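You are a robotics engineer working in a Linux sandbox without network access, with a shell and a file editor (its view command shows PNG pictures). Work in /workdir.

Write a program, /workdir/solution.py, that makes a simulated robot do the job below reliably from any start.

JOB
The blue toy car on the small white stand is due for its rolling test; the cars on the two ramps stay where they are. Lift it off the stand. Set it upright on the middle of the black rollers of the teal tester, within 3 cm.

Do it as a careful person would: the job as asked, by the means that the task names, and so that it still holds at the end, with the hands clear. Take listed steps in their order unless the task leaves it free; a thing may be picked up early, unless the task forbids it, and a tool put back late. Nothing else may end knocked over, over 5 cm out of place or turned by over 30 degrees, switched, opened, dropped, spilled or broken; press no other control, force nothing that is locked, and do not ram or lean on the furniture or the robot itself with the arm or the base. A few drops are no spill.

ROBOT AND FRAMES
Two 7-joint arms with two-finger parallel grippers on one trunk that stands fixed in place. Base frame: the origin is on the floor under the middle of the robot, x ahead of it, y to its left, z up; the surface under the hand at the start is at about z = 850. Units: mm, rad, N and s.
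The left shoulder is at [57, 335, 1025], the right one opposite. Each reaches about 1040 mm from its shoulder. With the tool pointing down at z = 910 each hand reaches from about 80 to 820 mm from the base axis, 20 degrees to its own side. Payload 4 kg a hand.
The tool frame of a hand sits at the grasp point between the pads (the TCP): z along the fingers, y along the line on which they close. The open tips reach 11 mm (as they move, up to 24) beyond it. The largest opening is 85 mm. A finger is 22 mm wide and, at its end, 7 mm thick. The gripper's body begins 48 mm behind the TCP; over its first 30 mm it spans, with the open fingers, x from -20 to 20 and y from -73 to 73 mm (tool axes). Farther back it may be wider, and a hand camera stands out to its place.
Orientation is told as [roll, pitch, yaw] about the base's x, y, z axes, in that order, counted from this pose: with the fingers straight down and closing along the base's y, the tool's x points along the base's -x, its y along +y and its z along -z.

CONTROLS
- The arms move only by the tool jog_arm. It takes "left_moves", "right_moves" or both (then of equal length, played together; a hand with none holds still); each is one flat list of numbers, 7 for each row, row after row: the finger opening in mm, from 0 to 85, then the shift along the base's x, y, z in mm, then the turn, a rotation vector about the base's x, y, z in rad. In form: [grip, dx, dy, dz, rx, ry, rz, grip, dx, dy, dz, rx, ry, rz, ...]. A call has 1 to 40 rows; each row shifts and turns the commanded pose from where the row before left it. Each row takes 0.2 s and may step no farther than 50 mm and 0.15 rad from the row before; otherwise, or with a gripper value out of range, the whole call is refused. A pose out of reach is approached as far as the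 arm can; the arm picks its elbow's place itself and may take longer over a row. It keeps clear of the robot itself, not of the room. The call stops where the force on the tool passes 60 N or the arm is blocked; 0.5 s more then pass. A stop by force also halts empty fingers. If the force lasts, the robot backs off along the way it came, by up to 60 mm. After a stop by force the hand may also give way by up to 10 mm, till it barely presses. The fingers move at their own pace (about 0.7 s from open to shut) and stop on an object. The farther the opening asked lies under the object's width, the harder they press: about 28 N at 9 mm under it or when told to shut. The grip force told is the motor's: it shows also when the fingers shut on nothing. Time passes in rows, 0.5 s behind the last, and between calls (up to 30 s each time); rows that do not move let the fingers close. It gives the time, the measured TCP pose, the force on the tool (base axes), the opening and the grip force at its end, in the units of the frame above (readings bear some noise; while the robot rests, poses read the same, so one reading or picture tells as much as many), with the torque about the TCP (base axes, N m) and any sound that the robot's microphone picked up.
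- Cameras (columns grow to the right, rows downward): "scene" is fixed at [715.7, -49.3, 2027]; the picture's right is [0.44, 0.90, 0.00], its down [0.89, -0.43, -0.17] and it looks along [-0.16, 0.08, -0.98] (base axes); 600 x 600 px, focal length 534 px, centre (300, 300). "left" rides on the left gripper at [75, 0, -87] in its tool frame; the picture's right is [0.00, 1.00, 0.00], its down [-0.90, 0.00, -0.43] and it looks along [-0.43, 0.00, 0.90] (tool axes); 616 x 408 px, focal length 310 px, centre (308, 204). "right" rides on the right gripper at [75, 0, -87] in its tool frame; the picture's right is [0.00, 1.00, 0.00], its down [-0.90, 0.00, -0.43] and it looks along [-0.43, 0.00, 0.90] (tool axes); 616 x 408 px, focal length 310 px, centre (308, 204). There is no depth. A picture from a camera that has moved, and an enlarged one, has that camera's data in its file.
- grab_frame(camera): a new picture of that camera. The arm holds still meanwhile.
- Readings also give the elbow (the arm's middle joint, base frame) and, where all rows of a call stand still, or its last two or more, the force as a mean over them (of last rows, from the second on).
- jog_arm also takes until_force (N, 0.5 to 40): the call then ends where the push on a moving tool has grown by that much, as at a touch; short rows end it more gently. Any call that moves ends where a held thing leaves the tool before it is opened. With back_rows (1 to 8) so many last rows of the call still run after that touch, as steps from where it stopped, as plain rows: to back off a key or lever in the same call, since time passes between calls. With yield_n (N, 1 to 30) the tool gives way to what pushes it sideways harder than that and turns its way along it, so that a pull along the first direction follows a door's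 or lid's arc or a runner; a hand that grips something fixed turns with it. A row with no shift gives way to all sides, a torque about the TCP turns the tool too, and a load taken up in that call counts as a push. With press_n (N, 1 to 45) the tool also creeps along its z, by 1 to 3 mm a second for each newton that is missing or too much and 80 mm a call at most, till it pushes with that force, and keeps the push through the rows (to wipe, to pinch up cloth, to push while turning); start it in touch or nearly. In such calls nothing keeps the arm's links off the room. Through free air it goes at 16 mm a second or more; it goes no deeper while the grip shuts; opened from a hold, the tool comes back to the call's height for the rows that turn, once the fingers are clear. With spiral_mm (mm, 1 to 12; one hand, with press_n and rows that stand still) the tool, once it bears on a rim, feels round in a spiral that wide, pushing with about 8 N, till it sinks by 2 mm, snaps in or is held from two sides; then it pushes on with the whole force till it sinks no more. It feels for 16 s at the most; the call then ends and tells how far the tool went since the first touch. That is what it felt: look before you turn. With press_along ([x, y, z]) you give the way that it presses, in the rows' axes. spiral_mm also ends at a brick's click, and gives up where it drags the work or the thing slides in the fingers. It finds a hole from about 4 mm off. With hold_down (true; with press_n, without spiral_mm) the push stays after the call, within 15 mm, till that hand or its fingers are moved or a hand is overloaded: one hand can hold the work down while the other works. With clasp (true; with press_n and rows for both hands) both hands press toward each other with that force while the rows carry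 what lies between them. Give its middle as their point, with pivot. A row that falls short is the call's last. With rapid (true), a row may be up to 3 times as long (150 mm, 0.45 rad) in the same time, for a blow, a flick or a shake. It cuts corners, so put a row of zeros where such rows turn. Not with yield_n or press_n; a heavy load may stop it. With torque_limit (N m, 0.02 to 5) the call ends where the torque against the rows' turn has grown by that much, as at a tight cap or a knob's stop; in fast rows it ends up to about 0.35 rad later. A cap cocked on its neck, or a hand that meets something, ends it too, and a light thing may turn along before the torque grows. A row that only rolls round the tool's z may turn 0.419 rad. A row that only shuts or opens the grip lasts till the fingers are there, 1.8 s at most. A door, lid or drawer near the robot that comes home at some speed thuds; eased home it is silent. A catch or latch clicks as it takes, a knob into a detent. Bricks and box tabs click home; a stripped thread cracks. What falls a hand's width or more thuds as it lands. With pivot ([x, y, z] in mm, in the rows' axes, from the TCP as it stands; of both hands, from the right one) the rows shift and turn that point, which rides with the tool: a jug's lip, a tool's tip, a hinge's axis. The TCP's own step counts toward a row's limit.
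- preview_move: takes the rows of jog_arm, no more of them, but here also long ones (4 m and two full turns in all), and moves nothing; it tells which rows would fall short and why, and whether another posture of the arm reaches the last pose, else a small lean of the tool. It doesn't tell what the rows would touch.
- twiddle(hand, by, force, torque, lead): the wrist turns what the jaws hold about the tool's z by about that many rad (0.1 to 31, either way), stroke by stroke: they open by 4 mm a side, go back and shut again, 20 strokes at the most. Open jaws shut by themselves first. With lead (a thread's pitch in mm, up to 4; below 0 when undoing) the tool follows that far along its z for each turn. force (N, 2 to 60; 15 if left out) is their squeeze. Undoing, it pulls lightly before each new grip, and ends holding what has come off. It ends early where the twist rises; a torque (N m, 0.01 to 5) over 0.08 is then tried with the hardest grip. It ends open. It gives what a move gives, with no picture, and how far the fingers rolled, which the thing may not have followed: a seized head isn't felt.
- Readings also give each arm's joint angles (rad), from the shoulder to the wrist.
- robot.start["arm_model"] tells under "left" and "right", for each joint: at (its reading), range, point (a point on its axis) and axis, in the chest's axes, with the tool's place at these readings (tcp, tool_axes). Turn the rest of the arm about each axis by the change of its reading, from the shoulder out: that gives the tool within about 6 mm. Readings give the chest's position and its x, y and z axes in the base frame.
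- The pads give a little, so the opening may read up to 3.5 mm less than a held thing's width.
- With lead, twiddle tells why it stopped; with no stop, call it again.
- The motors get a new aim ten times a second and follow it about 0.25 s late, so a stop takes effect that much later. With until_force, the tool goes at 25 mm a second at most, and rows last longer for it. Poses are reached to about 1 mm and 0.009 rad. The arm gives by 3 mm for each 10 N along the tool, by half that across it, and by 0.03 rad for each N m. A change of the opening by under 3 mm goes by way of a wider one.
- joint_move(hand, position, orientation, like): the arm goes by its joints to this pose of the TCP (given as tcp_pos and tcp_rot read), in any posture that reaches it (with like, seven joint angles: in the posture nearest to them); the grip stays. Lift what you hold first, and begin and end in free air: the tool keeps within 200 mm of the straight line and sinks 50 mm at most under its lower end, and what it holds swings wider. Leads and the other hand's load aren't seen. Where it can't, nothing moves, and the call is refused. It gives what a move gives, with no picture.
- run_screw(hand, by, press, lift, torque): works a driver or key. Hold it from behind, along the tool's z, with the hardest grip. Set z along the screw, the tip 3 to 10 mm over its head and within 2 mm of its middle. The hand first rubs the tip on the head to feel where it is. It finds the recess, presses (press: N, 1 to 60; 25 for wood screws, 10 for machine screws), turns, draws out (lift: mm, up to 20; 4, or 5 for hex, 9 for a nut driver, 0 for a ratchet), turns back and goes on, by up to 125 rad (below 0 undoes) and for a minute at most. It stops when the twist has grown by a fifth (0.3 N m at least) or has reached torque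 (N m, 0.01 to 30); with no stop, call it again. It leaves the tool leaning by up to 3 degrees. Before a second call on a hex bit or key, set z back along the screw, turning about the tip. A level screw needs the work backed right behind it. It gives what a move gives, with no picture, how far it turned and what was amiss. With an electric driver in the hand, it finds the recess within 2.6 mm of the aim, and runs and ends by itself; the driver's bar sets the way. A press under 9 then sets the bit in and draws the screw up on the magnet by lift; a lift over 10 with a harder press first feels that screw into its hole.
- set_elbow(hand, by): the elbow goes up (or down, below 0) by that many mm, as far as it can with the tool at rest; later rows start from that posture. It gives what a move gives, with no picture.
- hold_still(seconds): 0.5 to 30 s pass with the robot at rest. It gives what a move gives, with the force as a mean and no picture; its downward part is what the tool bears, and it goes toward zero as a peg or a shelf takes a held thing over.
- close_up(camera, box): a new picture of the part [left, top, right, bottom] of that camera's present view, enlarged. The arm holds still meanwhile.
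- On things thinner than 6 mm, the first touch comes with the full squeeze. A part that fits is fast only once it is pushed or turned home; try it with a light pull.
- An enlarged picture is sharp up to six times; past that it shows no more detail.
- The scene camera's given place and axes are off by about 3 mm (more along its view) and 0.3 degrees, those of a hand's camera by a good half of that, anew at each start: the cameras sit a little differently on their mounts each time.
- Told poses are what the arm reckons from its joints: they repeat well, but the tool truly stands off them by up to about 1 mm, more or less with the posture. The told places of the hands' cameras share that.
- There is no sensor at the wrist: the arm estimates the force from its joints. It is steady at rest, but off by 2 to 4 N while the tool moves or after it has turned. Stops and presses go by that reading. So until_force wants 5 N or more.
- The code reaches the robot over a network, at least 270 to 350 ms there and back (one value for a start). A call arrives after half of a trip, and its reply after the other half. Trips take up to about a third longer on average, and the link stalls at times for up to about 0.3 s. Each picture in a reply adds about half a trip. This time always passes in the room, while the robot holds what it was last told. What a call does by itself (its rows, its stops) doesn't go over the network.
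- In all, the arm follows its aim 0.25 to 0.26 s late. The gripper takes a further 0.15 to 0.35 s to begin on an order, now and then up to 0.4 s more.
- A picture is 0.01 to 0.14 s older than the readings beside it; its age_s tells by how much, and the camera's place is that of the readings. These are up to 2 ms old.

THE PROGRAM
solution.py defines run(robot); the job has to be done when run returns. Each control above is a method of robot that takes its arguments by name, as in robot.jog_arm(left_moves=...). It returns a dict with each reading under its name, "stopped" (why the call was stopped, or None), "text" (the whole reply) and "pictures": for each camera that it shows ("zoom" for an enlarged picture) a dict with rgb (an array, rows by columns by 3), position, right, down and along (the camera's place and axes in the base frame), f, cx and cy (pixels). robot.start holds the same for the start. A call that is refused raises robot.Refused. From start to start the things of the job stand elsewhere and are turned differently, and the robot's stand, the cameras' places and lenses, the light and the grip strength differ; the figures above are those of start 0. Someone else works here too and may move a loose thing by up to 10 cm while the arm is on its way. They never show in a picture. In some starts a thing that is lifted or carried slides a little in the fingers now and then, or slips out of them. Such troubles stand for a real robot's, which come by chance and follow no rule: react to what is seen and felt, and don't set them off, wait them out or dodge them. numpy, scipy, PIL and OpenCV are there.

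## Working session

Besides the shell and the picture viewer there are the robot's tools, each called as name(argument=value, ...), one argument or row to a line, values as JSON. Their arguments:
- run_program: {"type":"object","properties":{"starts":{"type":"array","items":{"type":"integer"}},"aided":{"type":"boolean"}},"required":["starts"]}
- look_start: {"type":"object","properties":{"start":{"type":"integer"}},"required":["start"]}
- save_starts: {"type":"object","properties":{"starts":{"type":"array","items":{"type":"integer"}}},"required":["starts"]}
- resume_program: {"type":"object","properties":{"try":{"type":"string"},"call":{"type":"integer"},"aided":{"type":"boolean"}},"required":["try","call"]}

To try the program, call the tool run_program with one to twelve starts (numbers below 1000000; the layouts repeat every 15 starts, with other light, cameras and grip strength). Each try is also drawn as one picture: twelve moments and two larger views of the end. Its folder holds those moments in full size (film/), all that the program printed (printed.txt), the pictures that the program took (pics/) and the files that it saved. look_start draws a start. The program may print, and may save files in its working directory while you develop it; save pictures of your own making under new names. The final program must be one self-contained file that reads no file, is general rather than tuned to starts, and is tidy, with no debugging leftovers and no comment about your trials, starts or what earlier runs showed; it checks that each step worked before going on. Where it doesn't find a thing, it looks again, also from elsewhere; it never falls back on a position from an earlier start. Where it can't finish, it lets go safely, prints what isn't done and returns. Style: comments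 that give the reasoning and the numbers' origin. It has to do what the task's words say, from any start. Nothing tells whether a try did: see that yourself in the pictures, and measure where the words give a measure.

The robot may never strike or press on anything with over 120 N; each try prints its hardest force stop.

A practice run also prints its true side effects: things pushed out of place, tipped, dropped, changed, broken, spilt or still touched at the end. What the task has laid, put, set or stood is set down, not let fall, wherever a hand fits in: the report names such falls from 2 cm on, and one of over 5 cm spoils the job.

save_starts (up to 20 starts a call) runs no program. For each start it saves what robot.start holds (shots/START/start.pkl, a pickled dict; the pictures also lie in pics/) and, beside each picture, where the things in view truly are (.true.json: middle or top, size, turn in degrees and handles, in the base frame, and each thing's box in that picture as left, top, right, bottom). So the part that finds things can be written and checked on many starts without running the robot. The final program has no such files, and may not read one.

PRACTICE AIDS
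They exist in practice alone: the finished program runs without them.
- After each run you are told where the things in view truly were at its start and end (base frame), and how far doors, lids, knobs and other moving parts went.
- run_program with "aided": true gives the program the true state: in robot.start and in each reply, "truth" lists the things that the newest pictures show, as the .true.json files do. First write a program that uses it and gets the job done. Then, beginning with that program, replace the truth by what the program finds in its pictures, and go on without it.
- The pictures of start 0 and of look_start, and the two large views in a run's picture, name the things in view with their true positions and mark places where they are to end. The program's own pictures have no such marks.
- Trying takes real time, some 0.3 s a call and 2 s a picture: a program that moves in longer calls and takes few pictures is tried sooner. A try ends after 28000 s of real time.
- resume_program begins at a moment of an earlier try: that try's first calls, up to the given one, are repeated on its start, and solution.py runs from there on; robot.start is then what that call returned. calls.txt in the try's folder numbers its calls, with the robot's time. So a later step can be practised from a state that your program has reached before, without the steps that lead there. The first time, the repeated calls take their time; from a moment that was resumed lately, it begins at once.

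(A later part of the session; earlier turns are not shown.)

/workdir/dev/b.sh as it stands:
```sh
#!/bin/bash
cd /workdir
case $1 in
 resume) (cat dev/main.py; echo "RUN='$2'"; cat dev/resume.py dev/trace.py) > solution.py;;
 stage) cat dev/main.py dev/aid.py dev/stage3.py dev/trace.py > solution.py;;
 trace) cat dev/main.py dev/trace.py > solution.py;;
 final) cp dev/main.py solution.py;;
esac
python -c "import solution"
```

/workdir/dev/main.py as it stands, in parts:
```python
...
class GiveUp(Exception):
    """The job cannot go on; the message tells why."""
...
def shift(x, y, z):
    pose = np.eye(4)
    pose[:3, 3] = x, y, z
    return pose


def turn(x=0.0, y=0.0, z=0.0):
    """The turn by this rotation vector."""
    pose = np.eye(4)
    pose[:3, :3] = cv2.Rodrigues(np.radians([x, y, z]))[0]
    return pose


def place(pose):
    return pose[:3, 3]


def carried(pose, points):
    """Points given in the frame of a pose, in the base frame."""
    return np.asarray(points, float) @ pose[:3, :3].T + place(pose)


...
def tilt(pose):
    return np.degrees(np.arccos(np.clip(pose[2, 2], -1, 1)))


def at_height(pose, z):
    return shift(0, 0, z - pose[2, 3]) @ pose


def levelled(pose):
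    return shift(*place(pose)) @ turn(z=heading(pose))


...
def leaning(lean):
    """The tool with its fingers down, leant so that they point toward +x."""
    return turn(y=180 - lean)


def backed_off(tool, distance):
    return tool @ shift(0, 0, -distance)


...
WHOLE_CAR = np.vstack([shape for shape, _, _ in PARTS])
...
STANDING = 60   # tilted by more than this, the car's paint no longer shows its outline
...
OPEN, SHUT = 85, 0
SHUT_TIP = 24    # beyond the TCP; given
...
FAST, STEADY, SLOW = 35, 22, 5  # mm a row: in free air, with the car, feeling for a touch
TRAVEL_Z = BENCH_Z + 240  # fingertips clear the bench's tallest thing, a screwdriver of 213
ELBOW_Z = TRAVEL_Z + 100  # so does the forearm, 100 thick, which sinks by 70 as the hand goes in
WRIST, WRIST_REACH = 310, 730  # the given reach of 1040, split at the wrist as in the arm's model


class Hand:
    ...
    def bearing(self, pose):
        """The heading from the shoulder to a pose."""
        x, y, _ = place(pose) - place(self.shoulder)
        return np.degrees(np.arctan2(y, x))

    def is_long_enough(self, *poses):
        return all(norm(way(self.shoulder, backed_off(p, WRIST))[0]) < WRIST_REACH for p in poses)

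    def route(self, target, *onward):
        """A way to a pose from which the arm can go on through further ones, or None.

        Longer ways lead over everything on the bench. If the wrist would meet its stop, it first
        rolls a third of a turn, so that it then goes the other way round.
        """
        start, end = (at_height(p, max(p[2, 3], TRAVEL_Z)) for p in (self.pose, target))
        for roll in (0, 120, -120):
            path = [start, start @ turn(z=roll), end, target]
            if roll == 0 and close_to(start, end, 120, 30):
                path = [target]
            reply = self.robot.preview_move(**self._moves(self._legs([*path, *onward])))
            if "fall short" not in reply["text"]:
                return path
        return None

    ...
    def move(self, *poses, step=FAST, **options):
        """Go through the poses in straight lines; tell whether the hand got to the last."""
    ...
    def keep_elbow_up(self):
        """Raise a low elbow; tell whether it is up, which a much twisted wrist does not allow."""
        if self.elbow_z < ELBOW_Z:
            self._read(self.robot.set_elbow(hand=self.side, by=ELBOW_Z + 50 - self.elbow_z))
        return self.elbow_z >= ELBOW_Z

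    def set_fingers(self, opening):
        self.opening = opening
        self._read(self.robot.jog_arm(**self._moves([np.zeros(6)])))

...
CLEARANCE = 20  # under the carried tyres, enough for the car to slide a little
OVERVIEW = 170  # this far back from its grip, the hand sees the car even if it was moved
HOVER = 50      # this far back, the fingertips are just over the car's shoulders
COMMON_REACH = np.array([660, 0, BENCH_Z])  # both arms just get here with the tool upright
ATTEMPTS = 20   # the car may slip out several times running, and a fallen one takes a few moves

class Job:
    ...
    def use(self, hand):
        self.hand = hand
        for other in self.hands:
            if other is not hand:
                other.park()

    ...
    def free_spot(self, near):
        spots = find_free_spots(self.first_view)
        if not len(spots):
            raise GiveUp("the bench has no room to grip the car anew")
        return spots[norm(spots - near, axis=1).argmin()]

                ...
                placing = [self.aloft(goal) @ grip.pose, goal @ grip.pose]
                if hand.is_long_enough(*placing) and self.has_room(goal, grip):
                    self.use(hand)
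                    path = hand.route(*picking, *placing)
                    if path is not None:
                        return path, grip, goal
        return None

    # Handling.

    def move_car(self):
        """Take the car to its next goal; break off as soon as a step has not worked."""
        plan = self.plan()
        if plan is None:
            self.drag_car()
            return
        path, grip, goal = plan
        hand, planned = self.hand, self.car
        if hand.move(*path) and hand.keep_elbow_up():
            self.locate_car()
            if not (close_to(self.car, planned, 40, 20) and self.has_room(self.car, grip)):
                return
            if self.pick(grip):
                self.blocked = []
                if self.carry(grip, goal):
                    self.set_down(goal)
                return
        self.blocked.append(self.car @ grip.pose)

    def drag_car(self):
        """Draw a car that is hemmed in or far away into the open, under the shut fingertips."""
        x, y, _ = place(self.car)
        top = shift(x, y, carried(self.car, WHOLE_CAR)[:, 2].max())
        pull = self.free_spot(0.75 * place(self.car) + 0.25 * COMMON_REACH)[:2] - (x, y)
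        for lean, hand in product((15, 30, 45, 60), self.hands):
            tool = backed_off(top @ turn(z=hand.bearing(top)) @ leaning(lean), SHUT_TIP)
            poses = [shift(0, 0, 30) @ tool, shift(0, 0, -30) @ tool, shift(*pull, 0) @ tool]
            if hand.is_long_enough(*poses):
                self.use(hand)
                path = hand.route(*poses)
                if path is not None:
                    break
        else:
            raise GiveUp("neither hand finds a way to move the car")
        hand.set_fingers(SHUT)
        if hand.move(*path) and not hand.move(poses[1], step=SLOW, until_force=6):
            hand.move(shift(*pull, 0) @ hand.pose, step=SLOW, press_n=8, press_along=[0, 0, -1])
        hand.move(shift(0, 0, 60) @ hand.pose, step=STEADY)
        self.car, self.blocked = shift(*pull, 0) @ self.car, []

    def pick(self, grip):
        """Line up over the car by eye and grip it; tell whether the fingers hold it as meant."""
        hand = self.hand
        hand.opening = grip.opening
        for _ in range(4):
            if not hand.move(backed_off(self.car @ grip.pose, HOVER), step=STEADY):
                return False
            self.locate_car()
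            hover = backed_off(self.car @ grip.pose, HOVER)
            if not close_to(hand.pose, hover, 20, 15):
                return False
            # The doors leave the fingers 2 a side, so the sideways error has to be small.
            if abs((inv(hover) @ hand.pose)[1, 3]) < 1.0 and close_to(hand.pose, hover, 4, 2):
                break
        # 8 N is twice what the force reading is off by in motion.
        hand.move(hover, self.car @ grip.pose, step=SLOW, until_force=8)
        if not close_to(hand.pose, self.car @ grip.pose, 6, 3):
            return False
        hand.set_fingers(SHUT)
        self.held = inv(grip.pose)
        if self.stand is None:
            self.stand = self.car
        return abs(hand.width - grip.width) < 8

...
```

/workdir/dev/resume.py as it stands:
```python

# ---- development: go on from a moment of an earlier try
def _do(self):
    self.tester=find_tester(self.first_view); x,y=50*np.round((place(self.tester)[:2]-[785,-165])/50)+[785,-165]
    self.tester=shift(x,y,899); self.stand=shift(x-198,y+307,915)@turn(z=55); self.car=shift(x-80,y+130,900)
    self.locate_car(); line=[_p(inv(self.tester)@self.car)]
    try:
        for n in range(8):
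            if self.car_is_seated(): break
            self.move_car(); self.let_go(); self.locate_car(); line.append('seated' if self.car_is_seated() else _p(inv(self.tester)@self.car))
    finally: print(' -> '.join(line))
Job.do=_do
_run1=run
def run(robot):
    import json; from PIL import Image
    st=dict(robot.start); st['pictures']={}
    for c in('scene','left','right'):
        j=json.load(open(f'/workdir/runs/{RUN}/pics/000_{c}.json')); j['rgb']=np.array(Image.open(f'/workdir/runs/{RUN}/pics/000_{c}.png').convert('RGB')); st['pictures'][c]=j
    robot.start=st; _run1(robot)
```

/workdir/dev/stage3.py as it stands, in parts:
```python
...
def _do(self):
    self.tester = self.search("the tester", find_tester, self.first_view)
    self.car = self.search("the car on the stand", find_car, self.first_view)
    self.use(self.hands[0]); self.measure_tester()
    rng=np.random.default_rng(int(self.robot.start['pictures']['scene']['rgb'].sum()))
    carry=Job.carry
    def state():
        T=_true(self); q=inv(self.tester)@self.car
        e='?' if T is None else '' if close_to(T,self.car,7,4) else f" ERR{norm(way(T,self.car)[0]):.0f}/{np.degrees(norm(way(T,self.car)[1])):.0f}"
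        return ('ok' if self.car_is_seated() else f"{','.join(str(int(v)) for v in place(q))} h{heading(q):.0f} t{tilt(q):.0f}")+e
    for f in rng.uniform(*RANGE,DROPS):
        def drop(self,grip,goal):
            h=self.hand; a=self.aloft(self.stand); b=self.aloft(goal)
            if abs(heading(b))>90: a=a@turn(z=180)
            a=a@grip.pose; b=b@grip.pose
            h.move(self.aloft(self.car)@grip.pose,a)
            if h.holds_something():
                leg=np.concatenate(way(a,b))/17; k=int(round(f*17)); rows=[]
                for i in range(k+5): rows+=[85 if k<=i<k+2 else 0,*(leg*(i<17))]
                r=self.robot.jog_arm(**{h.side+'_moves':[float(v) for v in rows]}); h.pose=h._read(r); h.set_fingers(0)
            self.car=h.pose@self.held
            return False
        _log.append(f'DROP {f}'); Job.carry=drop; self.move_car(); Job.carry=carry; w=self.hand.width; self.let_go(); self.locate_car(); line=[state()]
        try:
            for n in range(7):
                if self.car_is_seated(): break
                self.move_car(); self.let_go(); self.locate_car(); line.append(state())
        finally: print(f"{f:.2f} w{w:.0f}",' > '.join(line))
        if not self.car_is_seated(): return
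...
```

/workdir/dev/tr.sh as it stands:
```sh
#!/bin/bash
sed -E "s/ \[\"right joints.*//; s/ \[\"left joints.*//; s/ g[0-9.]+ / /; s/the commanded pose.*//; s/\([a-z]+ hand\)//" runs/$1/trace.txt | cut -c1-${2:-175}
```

```bash
cd /workdir && dev/tr.sh 021_start45 135 | grep -v "would fall" | sed -E 's/ q\[.*//' | head -120
```

```text
4 273.3 r [602.8, -47.5, 1090.2] [0.002, -0.263, 0.487] F[-2.2, 0.7, -1.5] w85.3 e1347
  locate_car:  [693.7, 4.0, 888.1] h79.3 t116.0
  PLAN none
7 276.8 r [602.7, -47.7, 1089.9] [-0.003, -0.258, 0.489] F[-1.3, 0.4, -0.9] w0.0 e1346
8 278.5 r [688.5, 0.9, 992.4] [-0.004, -0.256, 0.488] F[-1.2, 0.8, -2.5] w0.0 e1263
9 281.3 r [689.5, 0.6, 957.5] [-0.003, -0.258, 0.489] F[-0.6, -1.3, 3.5] w0.0 e1257
10 284.7 r [738.3, -30.0, 961.9] [0.002, -0.267, 0.492] F[-0.6, 4.6, 9.0] w0.0 e1230
11 286.2 r [739.6, -32.6, 1013.2] [-0.002, -0.258, 0.492] F[-2.0, 0.6, 0.6] w0.0 e1226
12 288.4 r [727.3, -38.2, 1058.5] [-0.002, -0.262, 0.492] F[0.3, -0.8, -1.8] w0.0 e1206
13 290.9 r [727.4, -38.3, 1058.4] [-0.003, -0.262, 0.492] F[0.3, -0.3, -1.3] w84.8 e1206
  locate_car:  [702.8, -16.8, 881.7] h80.5 t158.0
  PLAN none
122 325.6 r [727.3, -38.3, 1058.4] [-0.002, -0.262, 0.492] F[0.3, -0.5, 1.6] w0.0 e1206
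123 326.9 r [699.2, -20.2, 989.6] [-0.003, -0.26, 0.459] F[0.6, -2.6, 0.4] w0.0 e1155
124 329.8 r [699.4, -20.9, 951.5] [-0.003, -0.259, 0.461] F[0.6, 0.5, 3.5] w0.0 e1134
125 332.4 r [740.5, -32.6, 943.7] [0.0, -0.257, 0.461] F[0.3, 1.1, 0.7] w0.0 e1135
126 333.7 r [740.5, -33.0, 1004.3] [0.0, -0.258, 0.461] F[1.0, 0.3, -0.8] w0.0 e1176
127 335.3 r [728.8, -38.5, 1053.3] [-0.002, -0.258, 0.461] F[0.8, 0.9, 0.1] w0.0 e1208
128 337.3 r [728.9, -38.7, 1053.5] [-0.002, -0.258, 0.461] F[0.3, -0.3, -0.4] w85.3 e1208
  locate_car:  [705.4, -23.0, 891.5] h80.3 t90.0
  PLAN none
164 350.2 r [728.9, -38.7, 1053.5] [-0.002, -0.258, 0.461] F[0.6, 0.2, 1.7] w0.0 e1208
165 351.9 r [699.8, -26.4, 986.8] [0.001, -0.267, 0.447] F[1.7, 0.2, 0.7] w0.0 e1162
166 354.3 r [700.9, -26.0, 957.6] [0.002, -0.265, 0.447] F[1.5, 0.2, 2.4] w0.0 e1143
167 356.7 r [739.7, -32.2, 966.4] [0.002, -0.27, 0.447] F[-0.4, -0.4, 8.8] w0.0 e1152
168 358.1 r [738.4, -32.2, 1018.7] [0.007, -0.265, 0.447] F[2.0, 1.1, 1.0] w0.0 e1187
169 359.4 r [729.0, -38.8, 1063.3] [0.007, -0.265, 0.445] F[1.8, 0.8, 0.3] w0.0 e1215
170 361.2 r [728.8, -38.3, 1063.0] [0.005, -0.265, 0.445] F[1.3, 1.0, 0.6] w85.3 e1215
  locate_car:  [700.6, -18.8, 881.7] h78.9 t158.0
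  PLAN none
279 396.4 r [728.8, -38.3, 1063.0] [0.005, -0.265, 0.445] F[0.6, 0.8, -1.0] w0.0 e1215
280 397.9 r [696.0, -21.4, 988.9] [-0.004, -0.262, 0.454] F[2.2, -1.0, 1.1] w0.0 e1169
281 400.5 r [695.3, -20.8, 958.9] [0.0, -0.258, 0.455] F[-0.4, -1.3, 0.9] w0.0 e1150
282 403.1 r [738.7, -32.4, 928.4] [0.0, -0.258, 0.455] F[-3.0, -1.7, -1.4] w0.0 e1134
283 404.5 r [739.0, -32.5, 987.9] [0.0, -0.257, 0.454] F[0.4, 1.0, 0.5] w0.0 e1172
284 405.8 r [723.8, -39.2, 1051.1] [0.0, -0.258, 0.455] F[-1.2, 0.1, -0.3] w0.0 e1210
285 407.8 r [723.8, -39.1, 1051.4] [0.0, -0.258, 0.455] F[-2.5, -0.4, -0.6] w85.3 e1210
289 412.5 r [607.6, -67.0, 1090.9] [-0.002, -0.262, 0.455] F[-0.3, 0.4, -1.5] w85.3 e1256
  locate_car:  [686.1, -19.5, 888.1] h79.6 t116.0
  PLAN right w56 z[ 0.5   0.87 -0.  ] x[ 0.87 -0.5   0.  ] legs4 goal [743.9, -29.6, 910.3] h0.0 t38.0
304 423.9 r [599.1, -84.2, 1038.8] [0.508, 0.469, -1.504] F[0.6, -0.6, 3.0] w85.3 e1272
  locate_car:  [684.4, -21.3, 888.1] h79.7 t116.0
306 427.2 r [651.0, -35.3, 943.9] [0.515, 0.464, -1.501] F[0.7, -2.7, 0.2] w80.4 e1224
  locate_car:  [683.8, -21.2, 888.1] h80.5 t116.0
308 431.6 r [674.1, -14.2, 906.0] [0.515, 0.464, -1.492] F[-2.1, -0.2, 0.6] w80.4 e1194
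309 437.4 r [674.6, -14.7, 906.8] [0.517, 0.466, -1.485] F[-0.8, -0.7, 1.4] w57.3 e1193
310 439.0 r [674.0, -14.6, 991.8] [0.513, 0.466, -1.487] F[0.7, -2.0, -3.5] w57.3 e1231
311 443.6 r [750.3, -45.0, 1002.4] [-0.972, 0.314, 2.719] F[-1.8, 0.5, -2.8] w57.3 e1186
312 447.9 r [750.5, -44.5, 921.1] [-0.978, 0.314, 2.712] F[0.3, 0.8, -1.1] w57.3 e1161
313 449.1 r [750.7, -44.8, 918.5] [-0.978, 0.314, 2.712] F[2.6, -1.8, 1.8] w57.3 e1160
314 450.8 r [750.4, -45.1, 918.3] [-0.982, 0.312, 2.71] F[-2.8, 1.1, 0.2] w57.3 e1159
315 452.2 r [750.3, -45.0, 918.1] [-0.974, 0.313, 2.714] F[-1.3, 0.2, -3.4] w71.5 e1161
316 454.7 r [671.9, -150.3, 999.5] [-0.972, 0.314, 2.714] F[-3.2, 1.4, -1.5] w71.5 e1200
317 456.1 r [672.0, -150.1, 999.6] [-0.972, 0.314, 2.714] F[-2.6, 2.4, -1.2] w85.3 e1200
  locate_car:  [728.5, -70.1, 884.1] h-8.7 t2.6
  PLAN right w81 z[ 0.5   0.   -0.87] x[-0.87  0.   -0.5 ] legs4 goal [835.0, -215.0, 934.0] h0.0 t0.0
320 466.0 r [643.6, -63.4, 1025.1] [0.05, -0.524, -0.176] F[-4.5, 1.4, -2.5] w85.3 e1127
321 467.8 r ELB [643.5, -63.2, 1026.0] [0.051, -0.522, -0.176] F[-2.5, -0.5, -2.6] w85.3 e1213
  locate_car:  [729.4, -73.4, 885.0] h-10.2 t0.0
323 470.5 r [699.9, -68.5, 929.6] [0.0, -0.522, -0.171] F[-6.1, 0.8, -1.0] w85.3 e1098
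324 472.4 r [642.3, -58.1, 1030.9] [0.003, -0.522, -0.173] F[-2.5, 1.5, -3.8] w85.3 e1138
325 473.5 r ELB [642.6, -58.2, 1030.5] [0.002, -0.522, -0.173] F[-3.5, 1.0, -3.3] w85.3 e1138
  locate_car:  [729.4, -73.4, 884.8] h-10.2 t0.1
  PLAN right w81 z[ 0.64  0.   -0.77] x[-0.77  0.   -0.64] legs1 goal [835.0, -215.0, 934.0] h0.0 t0.0
331 476.6 r [622.0, -55.0, 1009.7] [0.003, -0.698, -0.181] F[-3.6, 2.2, -3.1] w85.3 e1084
332 478.4 r ELB [622.0, -54.1, 1009.4] [0.002, -0.696, -0.18] F[-3.3, 1.5, -3.9] w85.3 e1176
333 479.4 r ELB [622.1, -54.3, 1009.3] [0.0, -0.698, -0.178] F[-3.0, 3.2, -4.5] w85.3 e1176
  locate_car:  [727.5, -73.1, 886.8] h-10.3 t0.1
  PLAN right w81 z[ 0.5   0.   -0.87] x[0.87 0.   0.5 ] legs4 goal [835.0, -215.0, 934.0] h0.0 t0.0
338 489.2 r [643.5, -58.3, 1029.1] [0.002, 0.522, 2.967] F[-2.8, 2.3, -0.7] w85.3 e1239
  locate_car:  [727.5, -73.5, 884.4] h-10.1 t0.0
340 491.9 r [703.4, -68.7, 922.2] [0.004, 0.522, 2.966] F[-1.2, 0.3, 0.2] w85.3 e1184
  locate_car:  [727.9, -72.9, 884.5] h-10.0 t0.1
342 495.9 r [727.2, -73.8, 879.2] [-0.007, 0.53, 2.962] F[-1.9, 1.0, 0.1] w85.3 e1157
343 497.8 r [727.1, -72.9, 879.9] [-0.009, 0.53, 2.96] F[-1.2, 0.5, 0.4] w81.2 e1158
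344 499.4 r [726.9, -73.8, 964.8] [-0.007, 0.53, 2.96] F[-0.6, 1.3, -3.1] w81.2 e1197
  locate_held_car:  [728.4, -73.4, 969.8] h-10.1 t0.5 held [ 4.2 -0.  -3.2]
346 502.6 r [833.6, -214.9, 964.4] [-0.009, 0.522, 3.14] F[-1.2, 1.4, -3.1] w81.2 e1204
  locate_held_car:  [835.0, -215.3, 969.5] h0.1 t0.3 held [ 4.1 -0.1 -3.3]
348 506.0 r [833.5, -216.0, 929.6] [-0.007, 0.525, 3.14] F[3.0, -1.4, 1.1] w81.2 e1190
349 507.2 r [833.6, -215.0, 929.4] [-0.007, 0.523, 3.14] F[0.1, -0.2, 1.0] w85.3 e1189
350 509.6 r [747.7, -215.9, 1076.5] [-0.013, 0.522, 3.138] F[-0.8, 1.3, 0.4] w85.3 e1283
  locate_car:  [833.8, -215.7, 934.6] h0.2 t0.0
```

```bash
cd /workdir && grep "would fall" runs/021_start45/trace.txt | awk '$1<122' | sed -E 's/^[0-9]+ //; s/short by.*//; s/would fall short: //; s/\(1 is at the shoulder\)//' | sort | uniq -c | sort -rn | head -20; echo; grep "would fall" runs/021_start45/trace.txt | awk '$1>128 && $1<164' | sed -E 's/^[0-9]+ //; s/short by.*//; s/would fall short: //; s/\(1 is at the shoulder\)//' | sort | uniq -c | sort -rn | head; grep -E "^(4|8|10|12|123|124|320|321|323|325) " runs/021_start45/trace.txt | cut -c1-420
```

```text
     37 right hand row 1, 2, 3 (row 1: joint 7 at its end ; 
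     29 right hand row 1, 2 (row 1: joint 7 at its end ; 
     15 right hand row 1, 2, 3, 4, 5, 6, 7 (row 1: joint 7 at its end ; 
     12 right hand row 1, 2, 3, 4 (row 1: joint 7 at its end ; 
      9 right hand row 1, 2, 3, 4, 5, 6, 7, 8 (row 1: joint 7 at its end ; 
      2 right hand row 1, 2, 3, 7, 8 (row 1: joint 7 at its end ; 
      1 right hand row 1, 2, 7, 8 (row 1: joint 7 at its end ; 

     12 right hand row 1, 2, 3, 4, 5, 6, 7 (row 1: joint 7 at its end ; 
      7 right hand row 1, 2, 3 (row 1: joint 7 at its end ; 
      7 right hand row 1, 2 (row 1: joint 7 at its end ; 
      4 right hand row 1, 2, 3, 4, 5 (row 1: joint 7 at its end ; 
      3 right hand row 1, 2, 3, 4, 5, 6, 7, 8 (row 1: joint 7 at its end ; 
4 273.3 r [602.8, -47.5, 1090.2] [0.002, -0.263, 0.487] F[-2.2, 0.7, -1.5] w85.3 g0.1 e1347 q[0.1, 0.7, -1.0, 1.0, 0.7, 1.4, 2.8] 
8 278.5 r [688.5, 0.9, 992.4] [-0.004, -0.256, 0.488] F[-1.2, 0.8, -2.5] w0.0 g16.3 e1263 q[0.2, 1.0, -0.9, 0.7, 0.8, 1.4, 2.8] 
10 284.7 r [738.3, -30.0, 961.9] [0.002, -0.267, 0.492] F[-0.6, 4.6, 9.0] w0.0 g16.4 e1230 q[0.2, 1.1, -0.9, 0.6, 0.8, 1.4, 3.0] 
12 288.4 r [727.3, -38.2, 1058.5] [-0.002, -0.262, 0.492] F[0.3, -0.8, -1.8] w0.0 g16.0 e1206 q[0.3, 1.1, -1.8, 0.2, 1.7, 1.8, 3.1] 
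123 326.9 r [699.2, -20.2, 989.6] [-0.003, -0.26, 0.459] F[0.6, -2.6, 0.4] w0.0 g15.9 e1155 q[0.2, 1.3, -1.9, 0.7, 1.7, 1.8, 2.7] 
124 329.8 r [699.4, -20.9, 951.5] [-0.003, -0.259, 0.461] F[0.6, 0.5, 3.5] w0.0 g9.8 e1134 q[0.1, 1.3, -1.8, 0.8, 1.7, 1.7, 2.7] ["stopped in row 10 (right hand): the force on the tool changed by as much as was asked; the commanded pose now lies on the row's li"]
320 466.0 r [643.6, -63.4, 1025.1] [0.05, -0.524, -0.176] F[-4.5, 1.4, -2.5] w85.3 g0.1 e1127 q[1.2, 1.3, 2.1, 1.4, -1.5, 1.6, -3.0] 
321 467.8 r ELB [643.5, -63.2, 1026.0] [0.051, -0.522, -0.176] F[-2.5, -0.5, -2.6] w85.3 g0.0 e1213 q[1.2, 1.1, 1.8, 1.4, -1.2, 1.3, -3.1] 
323 470.5 r [699.9, -68.5, 929.6] [0.0, -0.522, -0.171] F[-6.1, 0.8, -1.0] w85.3 g0.1 e1098 q[1.1, 1.4, 1.9, 1.3, -1.5, 1.4, -3.1] 
325 473.5 r ELB [642.6, -58.2, 1030.5] [0.002, -0.522, -0.173] F[-3.5, 1.0, -3.3] w85.3 g0.0 e1138 q[1.2, 1.3, 2.1, 1.3, -1.4, 1.6, -3.1] 
```

```bash
cd /workdir && python - <<'E'
s=open('dev/main.py').read()
def rep(a,b):
    global s
    assert s.count(a)==1,(s.count(a),a)
    s=s.replace(a,b)
rep('''WRIST, WRIST_REACH = 310, 730  # the given reach of 1040, split at the wrist as in the arm's model
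''','''# The given reach of 1040, split at the wrist as in the arm's model, less 15 to keep the elbow bent.
WRIST, WRIST_REACH = 310, 715
''')
rep('''    def route(self, target, *onward):''','''    def overhead(self, pose):
        """The pose raised over everything on the bench, and drawn in till the arm gets there."""
        pose = at_height(pose, max(pose[2, 3], TRAVEL_Z))
        x, y, _ = place(self.shoulder) - place(pose)
        nearer = (shift(share * x, share * y, 0) @ pose for share in np.arange(0, 0.5, 0.02))
        return next(filter(self.is_long_enough, nearer), pose)

    def route(self, target, *onward):''')
rep('''        start, end = (at_height(p, max(p[2, 3], TRAVEL_Z)) for p in (self.pose, target))
''','''        start, end = self.overhead(self.pose), self.overhead(target)
''')
rep('''        Longer ways lead over everything on the bench. If the wrist would meet its stop, it first
        rolls a third of a turn, so that it then goes the other way round.''','''        Longer ways lead overhead. If the wrist would meet its stop, it first rolls a third of a
        turn, so that it then goes the other way round.''')
a=s.index('    def drag_car(self):'); b=s.index('    def pick(self, grip):')
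s=s[:a]+'''    def tip_car(self):
        """Roll an overturned car into the open by stroking it with the shut fingertips."""
        path, stroke = self.plan_tipping()
        hand = self.hand
        hand.set_fingers(SHUT)
        if hand.move(*path) and hand.keep_elbow_up():
            if not hand.move(shift(0, 0, -HOVER) @ hand.pose, step=SLOW, until_force=6):
                hand.move(stroke @ hand.pose, step=SLOW, press_n=8, press_along=[0, 0, -1])
                self.car, self.blocked = stroke @ self.car, []

'''+s[b:]
rep('self.drag_car()','self.tip_car()')
rep('''    # Handling.
''','''    def plan_tipping(self):
        """The way to a point over the car, and a stroke across it: away from what hems it in."""
        car = levelled(self.car)
        top = shift(*place(car)[:2], carried(self.car, WHOLE_CAR)[:, 2].max())
        spot = self.free_spot(0.75 * place(car) + 0.25 * COMMON_REACH)
        stroke = shift(*np.copysign(STROKE, carried(inv(car), spot)[1]) * car[:3, 1])
        for lean, hand in product((15, 30, 45, 60), self.hands):
            tool = backed_off(top @ turn(z=hand.bearing(top)) @ leaning(lean), SHUT_TIP)
            poses = [shift(0, 0, CLEARANCE) @ tool, tool, stroke @ tool,
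                     stroke @ backed_off(tool, OVERVIEW - HOVER)]
            if tilt(self.car) > STANDING and hand.is_long_enough(*poses):
                self.use(hand)
                path = hand.route(*poses)
                if path is not None:
                    return path, stroke
        raise GiveUp("neither hand finds a way to grip or move the car")

    # Handling.
''')
rep('''ATTEMPTS = 20 ''','''STROKE = 100    # the top of a car on its side goes 90 till it is past its balance
ATTEMPTS = 20 ''')
open('dev/main.py','w').write(s)
E
dev/b.sh resume 020_start45
```

```text
(no output)
```

resume_program(
  try="020_start45",
  call=142,
)

```text
start 45: the program ran to its end; ended at 332 s after 36 calls; force stops 0; side effects: none; picture: runs/022_start45/film.png
truly, at the start (base frame, mm): toy car middle [637.0, 92.0, 915.0], turned -35.0 degrees; tester rollers top [835.0, -215.0, 899.0], turned -90.0 degrees; front right wheel middle [579.0, 73.0, 897.0], turned to 0.0 degrees (shut 0.0, open 360.0); car roof middle [647.0, 106.0, 941.0], turned -35.0 degrees; bonnet screw middle [618.0, 65.0, 923.0], turned -35.0 degrees; roof screw middle [651.0, 112.0, 942.0], turned -35.0 degrees; rear right wheel middle [636.0, 155.0, 897.0], turned to 0.0 degrees (shut 0.0, open 360.0); front left wheel middle [639.0, 31.0, 897.0], turned to 0.0 degrees (shut 0.0, open 360.0); rear left wheel middle [696.0, 113.0, 897.0], turned to 0.0 degrees (shut 0.0, open 360.0); car roof middle [521.0, -85.0, 853.0], turned -80.0 degrees; direction switch middle [666.0, -365.0, 1039.0], slid to -5.0 (shut -5.0, open 5.0)
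truly, at the end (base frame, mm): toy car middle [835.0, -214.0, 934.0], turned -90.0 degrees; bonnet screw middle [802.0, -214.0, 942.0], turned -90.0 degrees; front left wheel middle [786.0, -251.0, 916.0], turned to 178.6 degrees (shut 0.0, open 360.0); front right wheel middle [786.0, -178.0, 916.0], turned to -115.5 degrees (shut 0.0, open 360.0); cordless screwdriver middle [685.0, -365.0, 975.0], turned -90.0 degrees; car roof middle [853.0, -214.0, 961.0], turned -90.0 degrees; first test roller middle [772.0, -215.0, 894.0], turned to -0.2 degrees (shut 0.0, open 360.0); start button middle [669.0, -185.0, 887.0], slid to -0.0 (shut 0.0, open 3.0); stop button middle [669.0, -245.0, 887.0], slid to -0.0 (shut 0.0, open 3.0); roof screw middle [859.0, -214.0, 961.0], turned -90.0 degrees; second test roller middle [799.0, -215.0, 894.0], turned to -0.0 degrees (shut 0.0, open 360.0); third test roller middle [872.0, -215.0, 894.0], turned to -0.1 degrees (shut 0.0, open 360.0); fourth test roller middle [899.0, -215.0, 894.0], turned to -0.0 degrees (shut 0.0, open 360.0); parts tray middle [582.0, -350.0, 862.0], turned -92.0 degrees; car roof middle [521.0, -85.0, 853.0], turned -80.0 degrees; charging dock cord middle [883.0, -392.0, 855.0]
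truly, parts that move: front right wheel turns from 0 (shut) to 360 (open) degrees: 0 at the start, -143.4 to 0 on the way, -115.5 at the end; rear right wheel turns from 0 (shut) to 360 (open) degrees: 0 at the start, -1016.1 to 0 on the way, -1007.9 at the end; front left wheel turns from 0 (shut) to 360 (open) degrees: 0 at the start, 0 to 178.6 on the way, 178.6 at the end; rear left wheel turns from 0 (shut) to 360 (open) degrees: 0 at the start, -738.6 to 0 on the way, -718 at the end; direction switch slides from -5 (shut) to 5 (open) mm: -5 at the start, -5 to -5 on the way, -5 at the end; front left wheel turns from 0 (shut) to 360 (open) degrees: 164.8 at the start, 164.8 to 164.8 on the way, 164.8 at the end; start button slides from 0 (shut) to 3 (open) mm: -0 at the start, -0 to -0 on the way, -0 at the end; stop button slides from 0 (shut) to 3 (open) mm: -0 at the start, -0 to -0 on the way, -0 at the end
[-141.8, 218.9, -10.9] h79.4 t116.0 -> [-47.9, 199.0, -13.5] h79.8 t0.1 -> seated
```

```bash
cd /workdir && dev/b.sh resume 020_start46
```

```text
(no output)
```

resume_program(
  try="020_start46",
  call=166,
)

```text
start 46: the program ran to its end; ended at 370 s after 39 calls; force stops 0; side effects: none; picture: runs/023_start46/film.png
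truly, at the start (base frame, mm): toy car middle [587.0, 192.0, 915.0], turned -35.0 degrees; tester rollers top [785.0, -115.0, 899.0], turned -90.0 degrees; car roof middle [597.0, 206.0, 941.0], turned -35.0 degrees; front right wheel middle [529.0, 173.0, 897.0], turned to 0.0 degrees (shut 0.0, open 360.0); bonnet screw middle [568.0, 165.0, 923.0], turned -35.0 degrees; roof screw middle [601.0, 212.0, 942.0], turned -35.0 degrees; rear right wheel middle [586.0, 255.0, 897.0], turned to 0.0 degrees (shut 0.0, open 360.0); front left wheel middle [589.0, 131.0, 897.0], turned to 0.0 degrees (shut 0.0, open 360.0); direction switch middle [615.0, -265.0, 1039.0], slid to -5.0 (shut -5.0, open 5.0); rear left wheel middle [646.0, 213.0, 897.0], turned to 0.0 degrees (shut 0.0, open 360.0); cordless screwdriver middle [635.0, -265.0, 975.0], turned -90.0 degrees; car roof middle [560.0, -108.0, 853.0], turned -80.0 degrees; parts tray middle [532.0, -250.0, 862.0], turned -92.0 degrees; spare screw middle [530.0, -256.0, 858.0], turned -130.0 degrees; stop button middle [619.0, -145.0, 887.0], slid to -0.0 (shut 0.0, open 3.0); start button middle [619.0, -85.0, 887.0], slid to -0.0 (shut 0.0, open 3.0)
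truly, at the end (base frame, mm): toy car middle [785.0, -114.0, 934.0], turned -90.0 degrees; tester rollers top [785.0, -115.0, 899.0], turned -90.0 degrees; bonnet screw middle [752.0, -114.0, 942.0], turned -90.0 degrees; car roof middle [803.0, -114.0, 961.0], turned -90.0 degrees; roof screw middle [809.0, -114.0, 961.0], turned -90.0 degrees; front left wheel middle [736.0, -151.0, 916.0], turned to 15.7 degrees (shut 0.0, open 360.0); front right wheel middle [736.0, -77.0, 916.0], turned to 481.0 degrees (shut 0.0, open 360.0); direction switch middle [615.0, -265.0, 1039.0], slid to -5.0 (shut -5.0, open 5.0); first test roller middle [722.0, -115.0, 894.0], turned to -0.4 degrees (shut 0.0, open 360.0); second test roller middle [749.0, -115.0, 894.0], turned to -0.0 degrees (shut 0.0, open 360.0); cordless screwdriver middle [635.0, -265.0, 975.0], turned -90.0 degrees; stop button middle [619.0, -145.0, 887.0], slid to -0.0 (shut 0.0, open 3.0); start button middle [619.0, -85.0, 887.0], slid to -0.0 (shut 0.0, open 3.0); rear right wheel middle [836.0, -78.0, 916.0], turned to -755.5 degrees (shut 0.0, open 360.0); third test roller middle [822.0, -115.0, 894.0], turned to 0.0 degrees (shut 0.0, open 360.0); fourth test roller middle [849.0, -115.0, 894.0], turned to 0.2 degrees (shut 0.0, open 360.0)
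truly, parts that move: front right wheel turns from 0 (shut) to 360 (open) degrees: 0 at the start, -96.1 to 484.4 on the way, 481 at the end; rear right wheel turns from 0 (shut) to 360 (open) degrees: 0 at the start, -756.7 to 0 on the way, -755.5 at the end; front left wheel turns from 0 (shut) to 360 (open) degrees: 0 at the start, -198.4 to 17.8 on the way, 15.7 at the end; direction switch slides from -5 (shut) to 5 (open) mm: -5 at the start, -5 to -5 on the way, -5 at the end; rear left wheel turns from 0 (shut) to 360 (open) degrees: 0 at the start, -277.8 to 0 on the way, -258.6 at the end; stop button slides from 0 (shut) to 3 (open) mm: -0 at the start, -0 to -0 on the way, -0 at the end; start button slides from 0 (shut) to 3 (open) mm: -0 at the start, -0 to -0 on the way, -0 at the end; first test roller turns from 0 (shut) to 360 (open) degrees: 0 at the start, -0.4 to 0 on the way, -0.4 at the end
[-67.1, 96.9, -7.5] h19.5 t90.0 -> [-101.9, 178.9, -14.3] h19.4 t0.0 -> seated
```

```bash
cd /workdir && dev/b.sh resume 020_start47
```

```text
(no output)
```

resume_program(
  try="020_start47",
  call=57,
)

```text
start 47: the program ran to its end; ended at 230 s after 70 calls; force stops 0; side effects: car tipped; car was dropped, not set down; picture: runs/024_start47/film.png
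truly, at the start (base frame, mm): toy car middle [587.0, 142.0, 915.0], turned -35.0 degrees; tester rollers top [785.0, -165.0, 899.0], turned -90.0 degrees; car roof middle [597.0, 156.0, 941.0], turned -35.0 degrees; bonnet screw middle [568.0, 115.0, 923.0], turned -35.0 degrees; roof screw middle [601.0, 162.0, 942.0], turned -35.0 degrees; front right wheel middle [529.0, 123.0, 897.0], turned to 0.0 degrees (shut 0.0, open 360.0); rear right wheel middle [586.0, 205.0, 897.0], turned to 0.0 degrees (shut 0.0, open 360.0); front left wheel middle [589.0, 81.0, 897.0], turned to 0.0 degrees (shut 0.0, open 360.0); rear left wheel middle [646.0, 163.0, 897.0], turned to 0.0 degrees (shut 0.0, open 360.0); car roof middle [473.0, -36.0, 853.0], turned -80.0 degrees; direction switch middle [615.0, -315.0, 1039.0], slid to -5.0 (shut -5.0, open 5.0); cordless screwdriver middle [635.0, -315.0, 975.0], turned -90.0 degrees; spare screw middle [530.0, -288.0, 859.0], turned -55.0 degrees; spare screw middle [539.0, -275.0, 858.0], turned -70.0 degrees; parts tray middle [532.0, -300.0, 862.0], turned -92.0 degrees; spare screw middle [530.0, -306.0, 858.0], turned -130.0 degrees
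truly, at the end (base frame, mm): toy car middle [696.0, 23.0, 888.0], turned 126.0 degrees; tester rollers top [785.0, -165.0, 899.0], turned -90.0 degrees; front right wheel middle [656.0, -6.0, 929.0], turned to 49.4 degrees (shut 0.0, open 360.0); rear right wheel middle [738.0, 52.0, 929.0], turned to -65.7 degrees (shut 0.0, open 360.0); front left wheel middle [638.0, 21.0, 863.0], turned to 308.5 degrees (shut 0.0, open 360.0); bonnet screw middle [674.0, -3.0, 884.0], turned 126.0 degrees; rear left wheel middle [719.0, 79.0, 863.0], turned to 56.8 degrees (shut 0.0, open 360.0); car roof middle [724.0, 13.0, 876.0], turned 126.0 degrees; roof screw middle [730.0, 17.0, 876.0], turned 126.0 degrees; car roof middle [473.0, -36.0, 853.0], turned -80.0 degrees; start button middle [619.0, -135.0, 887.0], slid to -0.0 (shut 0.0, open 3.0); first test roller middle [722.0, -165.0, 894.0], turned to -0.0 degrees (shut 0.0, open 360.0); stop button middle [619.0, -195.0, 887.0], slid to -0.0 (shut 0.0, open 3.0); second test roller middle [749.0, -165.0, 894.0], turned to 0.0 degrees (shut 0.0, open 360.0); third test roller middle [822.0, -165.0, 894.0], turned to -0.0 degrees (shut 0.0, open 360.0); fourth test roller middle [849.0, -165.0, 894.0], turned to 0.0 degrees (shut 0.0, open 360.0)
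truly, parts that move: front right wheel turns from 0 (shut) to 360 (open) degrees: 0 at the start, 0 to 56.9 on the way, 49.4 at the end; rear right wheel turns from 0 (shut) to 360 (open) degrees: 0 at the start, -65.8 to 1 on the way, -65.7 at the end; front left wheel turns from 0 (shut) to 360 (open) degrees: 0 at the start, 0 to 310.6 on the way, 308.5 at the end; rear left wheel turns from 0 (shut) to 360 (open) degrees: 0 at the start, 0 to 66.3 on the way, 56.8 at the end; direction switch slides from -5 (shut) to 5 (open) mm: -5 at the start, -5 to -5 on the way, -5 at the end; stop button slides from 0 (shut) to 3 (open) mm: -0 at the start, -0 to -0 on the way, -0 at the end; start button slides from 0 (shut) to 3 (open) mm: -0 at the start, -0 to -0 on the way, -0 at the end; first test roller turns from 0 (shut) to 360 (open) degrees: 0 at the start, 0 to 0 on the way, -0 at the end
[-176.6, 202.4, -17.3] h42.3 t158.0 -> [-175.9, 202.7, -17.3] h41.9 t158.0 -> [-175.8, 202.9, -17.3] h42.0 t158.0 -> [-175.6, 202.7, -17.3] h42.2 t158.0 -> [-176.0, 203.2, -17.3] h42.3 t158.0 -> [-176.0, 203.0, -17.3] h42.5 t158.0 -> [-176.0, 202.5, -17.3] h42.3 t158.0 -> [-114.3, 144.0, -17.3] h37.1 t158.0 -> [-92.4, 192.6, -10.9] h-144.8 t116.0
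```

```bash
cd /workdir && cat runs/024_start47/printed.txt | tail -1 | cut -c1-200; dev/tr.sh 024_start47 175 | sed -n '1,22p;60,200p' | sed -E 's/ F\[/ F[/'
```

```text
[-176.6, 202.4, -17.3] h42.3 t158.0 -> [-175.9, 202.7, -17.3] h41.9 t158.0 -> [-175.8, 202.9, -17.3] h42.0 t158.0 -> [-175.6, 202.7, -17.3] h42.2 t158.0 -> [-176.0, 203.2, -17.3] h42.3 t158.0 -> [-176
4 104.8 r [525.2, -22.4, 1090.0] [0.0, -0.267, 0.588] F[-0.7, -0.2, 1.7] w85.2 e1386 q[0.1, 0.6, -0.9, 1.2, 0.5, 1.3, 2.8] 
  locate_car:  [608.4, 37.4, 881.7] h42.3 t158.0
  PLAN none
7 109.1 r [525.1, -22.3, 1090.1] [0.0, -0.267, 0.588] F[-1.3, -0.1, 1.4] w0.0 e1386 q[0.1, 0.5, -0.9, 1.2, 0.5, 1.3, 2.8] 
8 111.0 r [604.8, 34.0, 979.3] [-0.005, -0.257, 0.599] F[-3.2, 1.4, 0.0] w0.0 e1312 q[0.2, 0.8, -0.8, 1.1, 0.7, 1.2, 2.8] 
9 114.0 r [604.5, 33.9, 931.8] [-0.005, -0.262, 0.597] F[1.9, -1.2, 4.7] w0.0 e1302 q[0.2, 0.9, -0.8, 1.2, 0.7, 1.1, 2.7] 
10 116.1 r [577.5, 15.9, 1049.7] [-0.005, -0.258, 0.599] F[3.0, -1.1, 0.2] w0.0 e1344 q[0.2, 0.7, -0.9, 1.1, 0.6, 1.3, 2.8] 
11 118.0 r [577.3, 15.6, 1048.9] [-0.005, -0.258, 0.599] F[3.0, -1.1, 0.1] w85.2 e1344 q[0.2, 0.7, -0.9, 1.1, 0.6, 1.3, 2.8] 
  locate_car:  [609.1, 37.7, 881.7] h41.9 t158.0
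  PLAN none
14 121.8 r [577.2, 15.6, 1048.9] [-0.005, -0.258, 0.599] F[2.6, -1.1, 0.6] w0.0 e1344 q[0.2, 0.7, -0.9, 1.1, 0.6, 1.3, 2.8] 
15 123.4 r [605.3, 34.3, 978.1] [0.0, -0.262, 0.597] F[3.9, -0.2, 0.2] w0.0 e1311 q[0.2, 0.8, -0.8, 1.1, 0.7, 1.2, 2.8] 
16 126.5 r [606.4, 34.7, 931.9] [0.002, -0.267, 0.595] F[-2.6, -0.5, 3.4] w0.0 e1300 q[0.2, 0.9, -0.8, 1.2, 0.7, 1.1, 2.7] 
17 128.6 r [578.8, 16.0, 1047.7] [0.002, -0.262, 0.597] F[-2.4, 0.7, -0.8] w0.0 e1344 q[0.2, 0.7, -0.9, 1.1, 0.6, 1.3, 2.8] 
18 130.6 r [578.9, 16.3, 1047.4] [0.002, -0.262, 0.597] F[-1.5, -0.2, 0.3] w85.2 e1344 q[0.2, 0.7, -0.9, 1.1, 0.6, 1.3, 2.8] 
  locate_car:  [609.2, 37.9, 881.7] h42.0 t158.0
  PLAN none
21 134.4 r [578.9, 16.3, 1047.4] [0.002, -0.262, 0.597] F[-1.5, 0.4, 0.2] w0.0 e1344 q[0.2, 0.7, -0.9, 1.1, 0.6, 1.3, 2.8] 
22 135.9 r [605.4, 34.9, 979.3] [0.0, -0.264, 0.588] F[-0.7, 1.3, 0.9] w0.0 e1312 q[0.2, 0.8, -0.8, 1.1, 0.7, 1.2, 2.8] 
23 139.0 r [605.3, 34.3, 932.0] [0.0, -0.267, 0.588] F[0.4, -0.8, 3.1] w0.0 e1302 q[0.2, 0.9, -0.8, 1.2, 0.7, 1.1, 2.7] 
24 141.1 r [579.0, 16.6, 1048.5] [0.002, -0.265, 0.587] F[-1.5, -0.9, 0.2] w0.0 e1345 q[0.2, 0.7, -0.9, 1.1, 0.6, 1.3, 2.8] 
25 143.0 r [578.6, 16.7, 1048.7] [0.002, -0.264, 0.588] F[-1.6, -0.9, 0.7] w85.2 e1345 q[0.2, 0.7, -0.9, 1.1, 0.6, 1.3, 2.8] 
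63 214.4 r [669.8, -22.5, 976.3] [-0.009, -0.645, 0.649] F[0.1, 1.1, -2.9] w81.2 e1324 q[-0.1, 0.8, -1.0, 1.5, 1.0, 0.6, 2.6] 
64 217.3 r [701.7, 21.6, 983.1] [-0.864, -0.175, 0.724] F[0.6, 1.5, -2.5] w81.2 e1211 q[0.7, 1.1, -0.5, 0.6, 1.3, 1.6, 2.8] 
65 221.9 r [702.4, 21.6, 901.1] [-0.861, -0.174, 0.724] F[-0.7, -1.5, 0.1] w81.2 e1182 q[0.7, 1.2, -0.5, 0.7, 1.3, 1.5, 2.6] 
66 223.2 r [702.7, 21.8, 898.8] [-0.862, -0.178, 0.724] F[-0.1, -0.9, 1.4] w81.2 e1181 q[0.7, 1.2, -0.5, 0.7, 1.3, 1.5, 2.6] 
67 224.5 r [701.8, 22.3, 898.3] [-0.867, -0.185, 0.725] F[-1.7, -1.0, 5.8] w81.2 e1182 q[0.7, 1.2, -0.5, 0.7, 1.3, 1.5, 2.6] 
68 226.6 r [701.6, 22.8, 897.9] [-0.872, -0.188, 0.726] F[-0.7, 0.1, -0.2] w85.2 e1182 q[0.7, 1.2, -0.5, 0.7, 1.3, 1.5, 2.6] 
69 229.0 r [606.4, 102.2, 995.9] [-0.861, -0.171, 0.724] F[1.3, 0.5, -0.3] w85.2 e1203 q[0.9, 1.1, -0.5, 0.5, 1.3, 1.8, 2.7] 
  locate_car:  [692.6, 27.6, 888.1] h-144.8 t116.0
```

```bash
cd /workdir && python - <<'E'
s=open('dev/main.py').read()
def rep(a,b):
    global s
    assert s.count(a)==1,(s.count(a),a)
    s=s.replace(a,b)
rep('''            if not hand.move(shift(0, 0, -HOVER) @ hand.pose, step=SLOW, until_force=6):
''','''            middle = at_height(hand.pose, self.car[2, 3] + SHUT_TIP)
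            if not hand.move(middle, step=SLOW, until_force=6):
''')
open('dev/main.py','w').write(s)
s=open('dev/stage3.py').read()
rep("for f in rng.uniform(*RANGE,DROPS):","for f in np.where(rng.random(DROPS)<.5,rng.uniform(.08,.3,DROPS),rng.uniform(.62,.82,DROPS)):")
rep("for n in range(7):","for n in range(12):")
open('dev/stage3.py','w').write(s)
E
cat runs/020_start4?/printed.txt | cut -c1-110; dev/b.sh stage
```

```text
0.16 w4 -213,307,23 h42 t19 ERR5/14 > ok
0.27 w0 -119,198,-14 h39 t0 > ok
0.57 w0 -83,116,3 h16 t33 ERR2/4 > ok
0.67 w0 -87,218,-16 h12 t158 > -87,218,-16 h12 t158 > -107,222,-16 h4 t158 > 45,319,-16 h64 t158
Not done: the car is not set on the rollers (neither hand finds a way to grip and move the car).
0.52 w0 -13,246,-17 h-37 t158 ERR7/17 > -9,241,-17 h-34 t158 ERR12/16 > -9,241,-17 h-34 t158 ERR12/16 > -108,2
0.53 w0 43,164,-12 h9 t0 > ok
0.28 w0 -143,218,-11 h79 t116
Not done: the car is not set on the rollers (neither hand finds a way to grip and move the car).
0.44 w0 -68,157,-14 h25 t0 > ok
0.66 w57 -19,35,40 h1 t0 > ok
0.55 w0 -19,131,-14 h8 t0 > ok
0.78 w57 -23,33,40 h0 t2 > ok
0.38 w0 -101,158,-13 h51 t0 > ok
0.41 w0 -68,98,-7 h20 t90 ERR5/11
Not done: the car is not set on the rollers (neither hand finds a way to grip and move the car).
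0.61 w0 -92,115,-12 h-1 t2 > ok
0.64 w0 -176,201,-16 h43 t158
Not done: the car is not set on the rollers (neither hand finds a way to grip and move the car).
```

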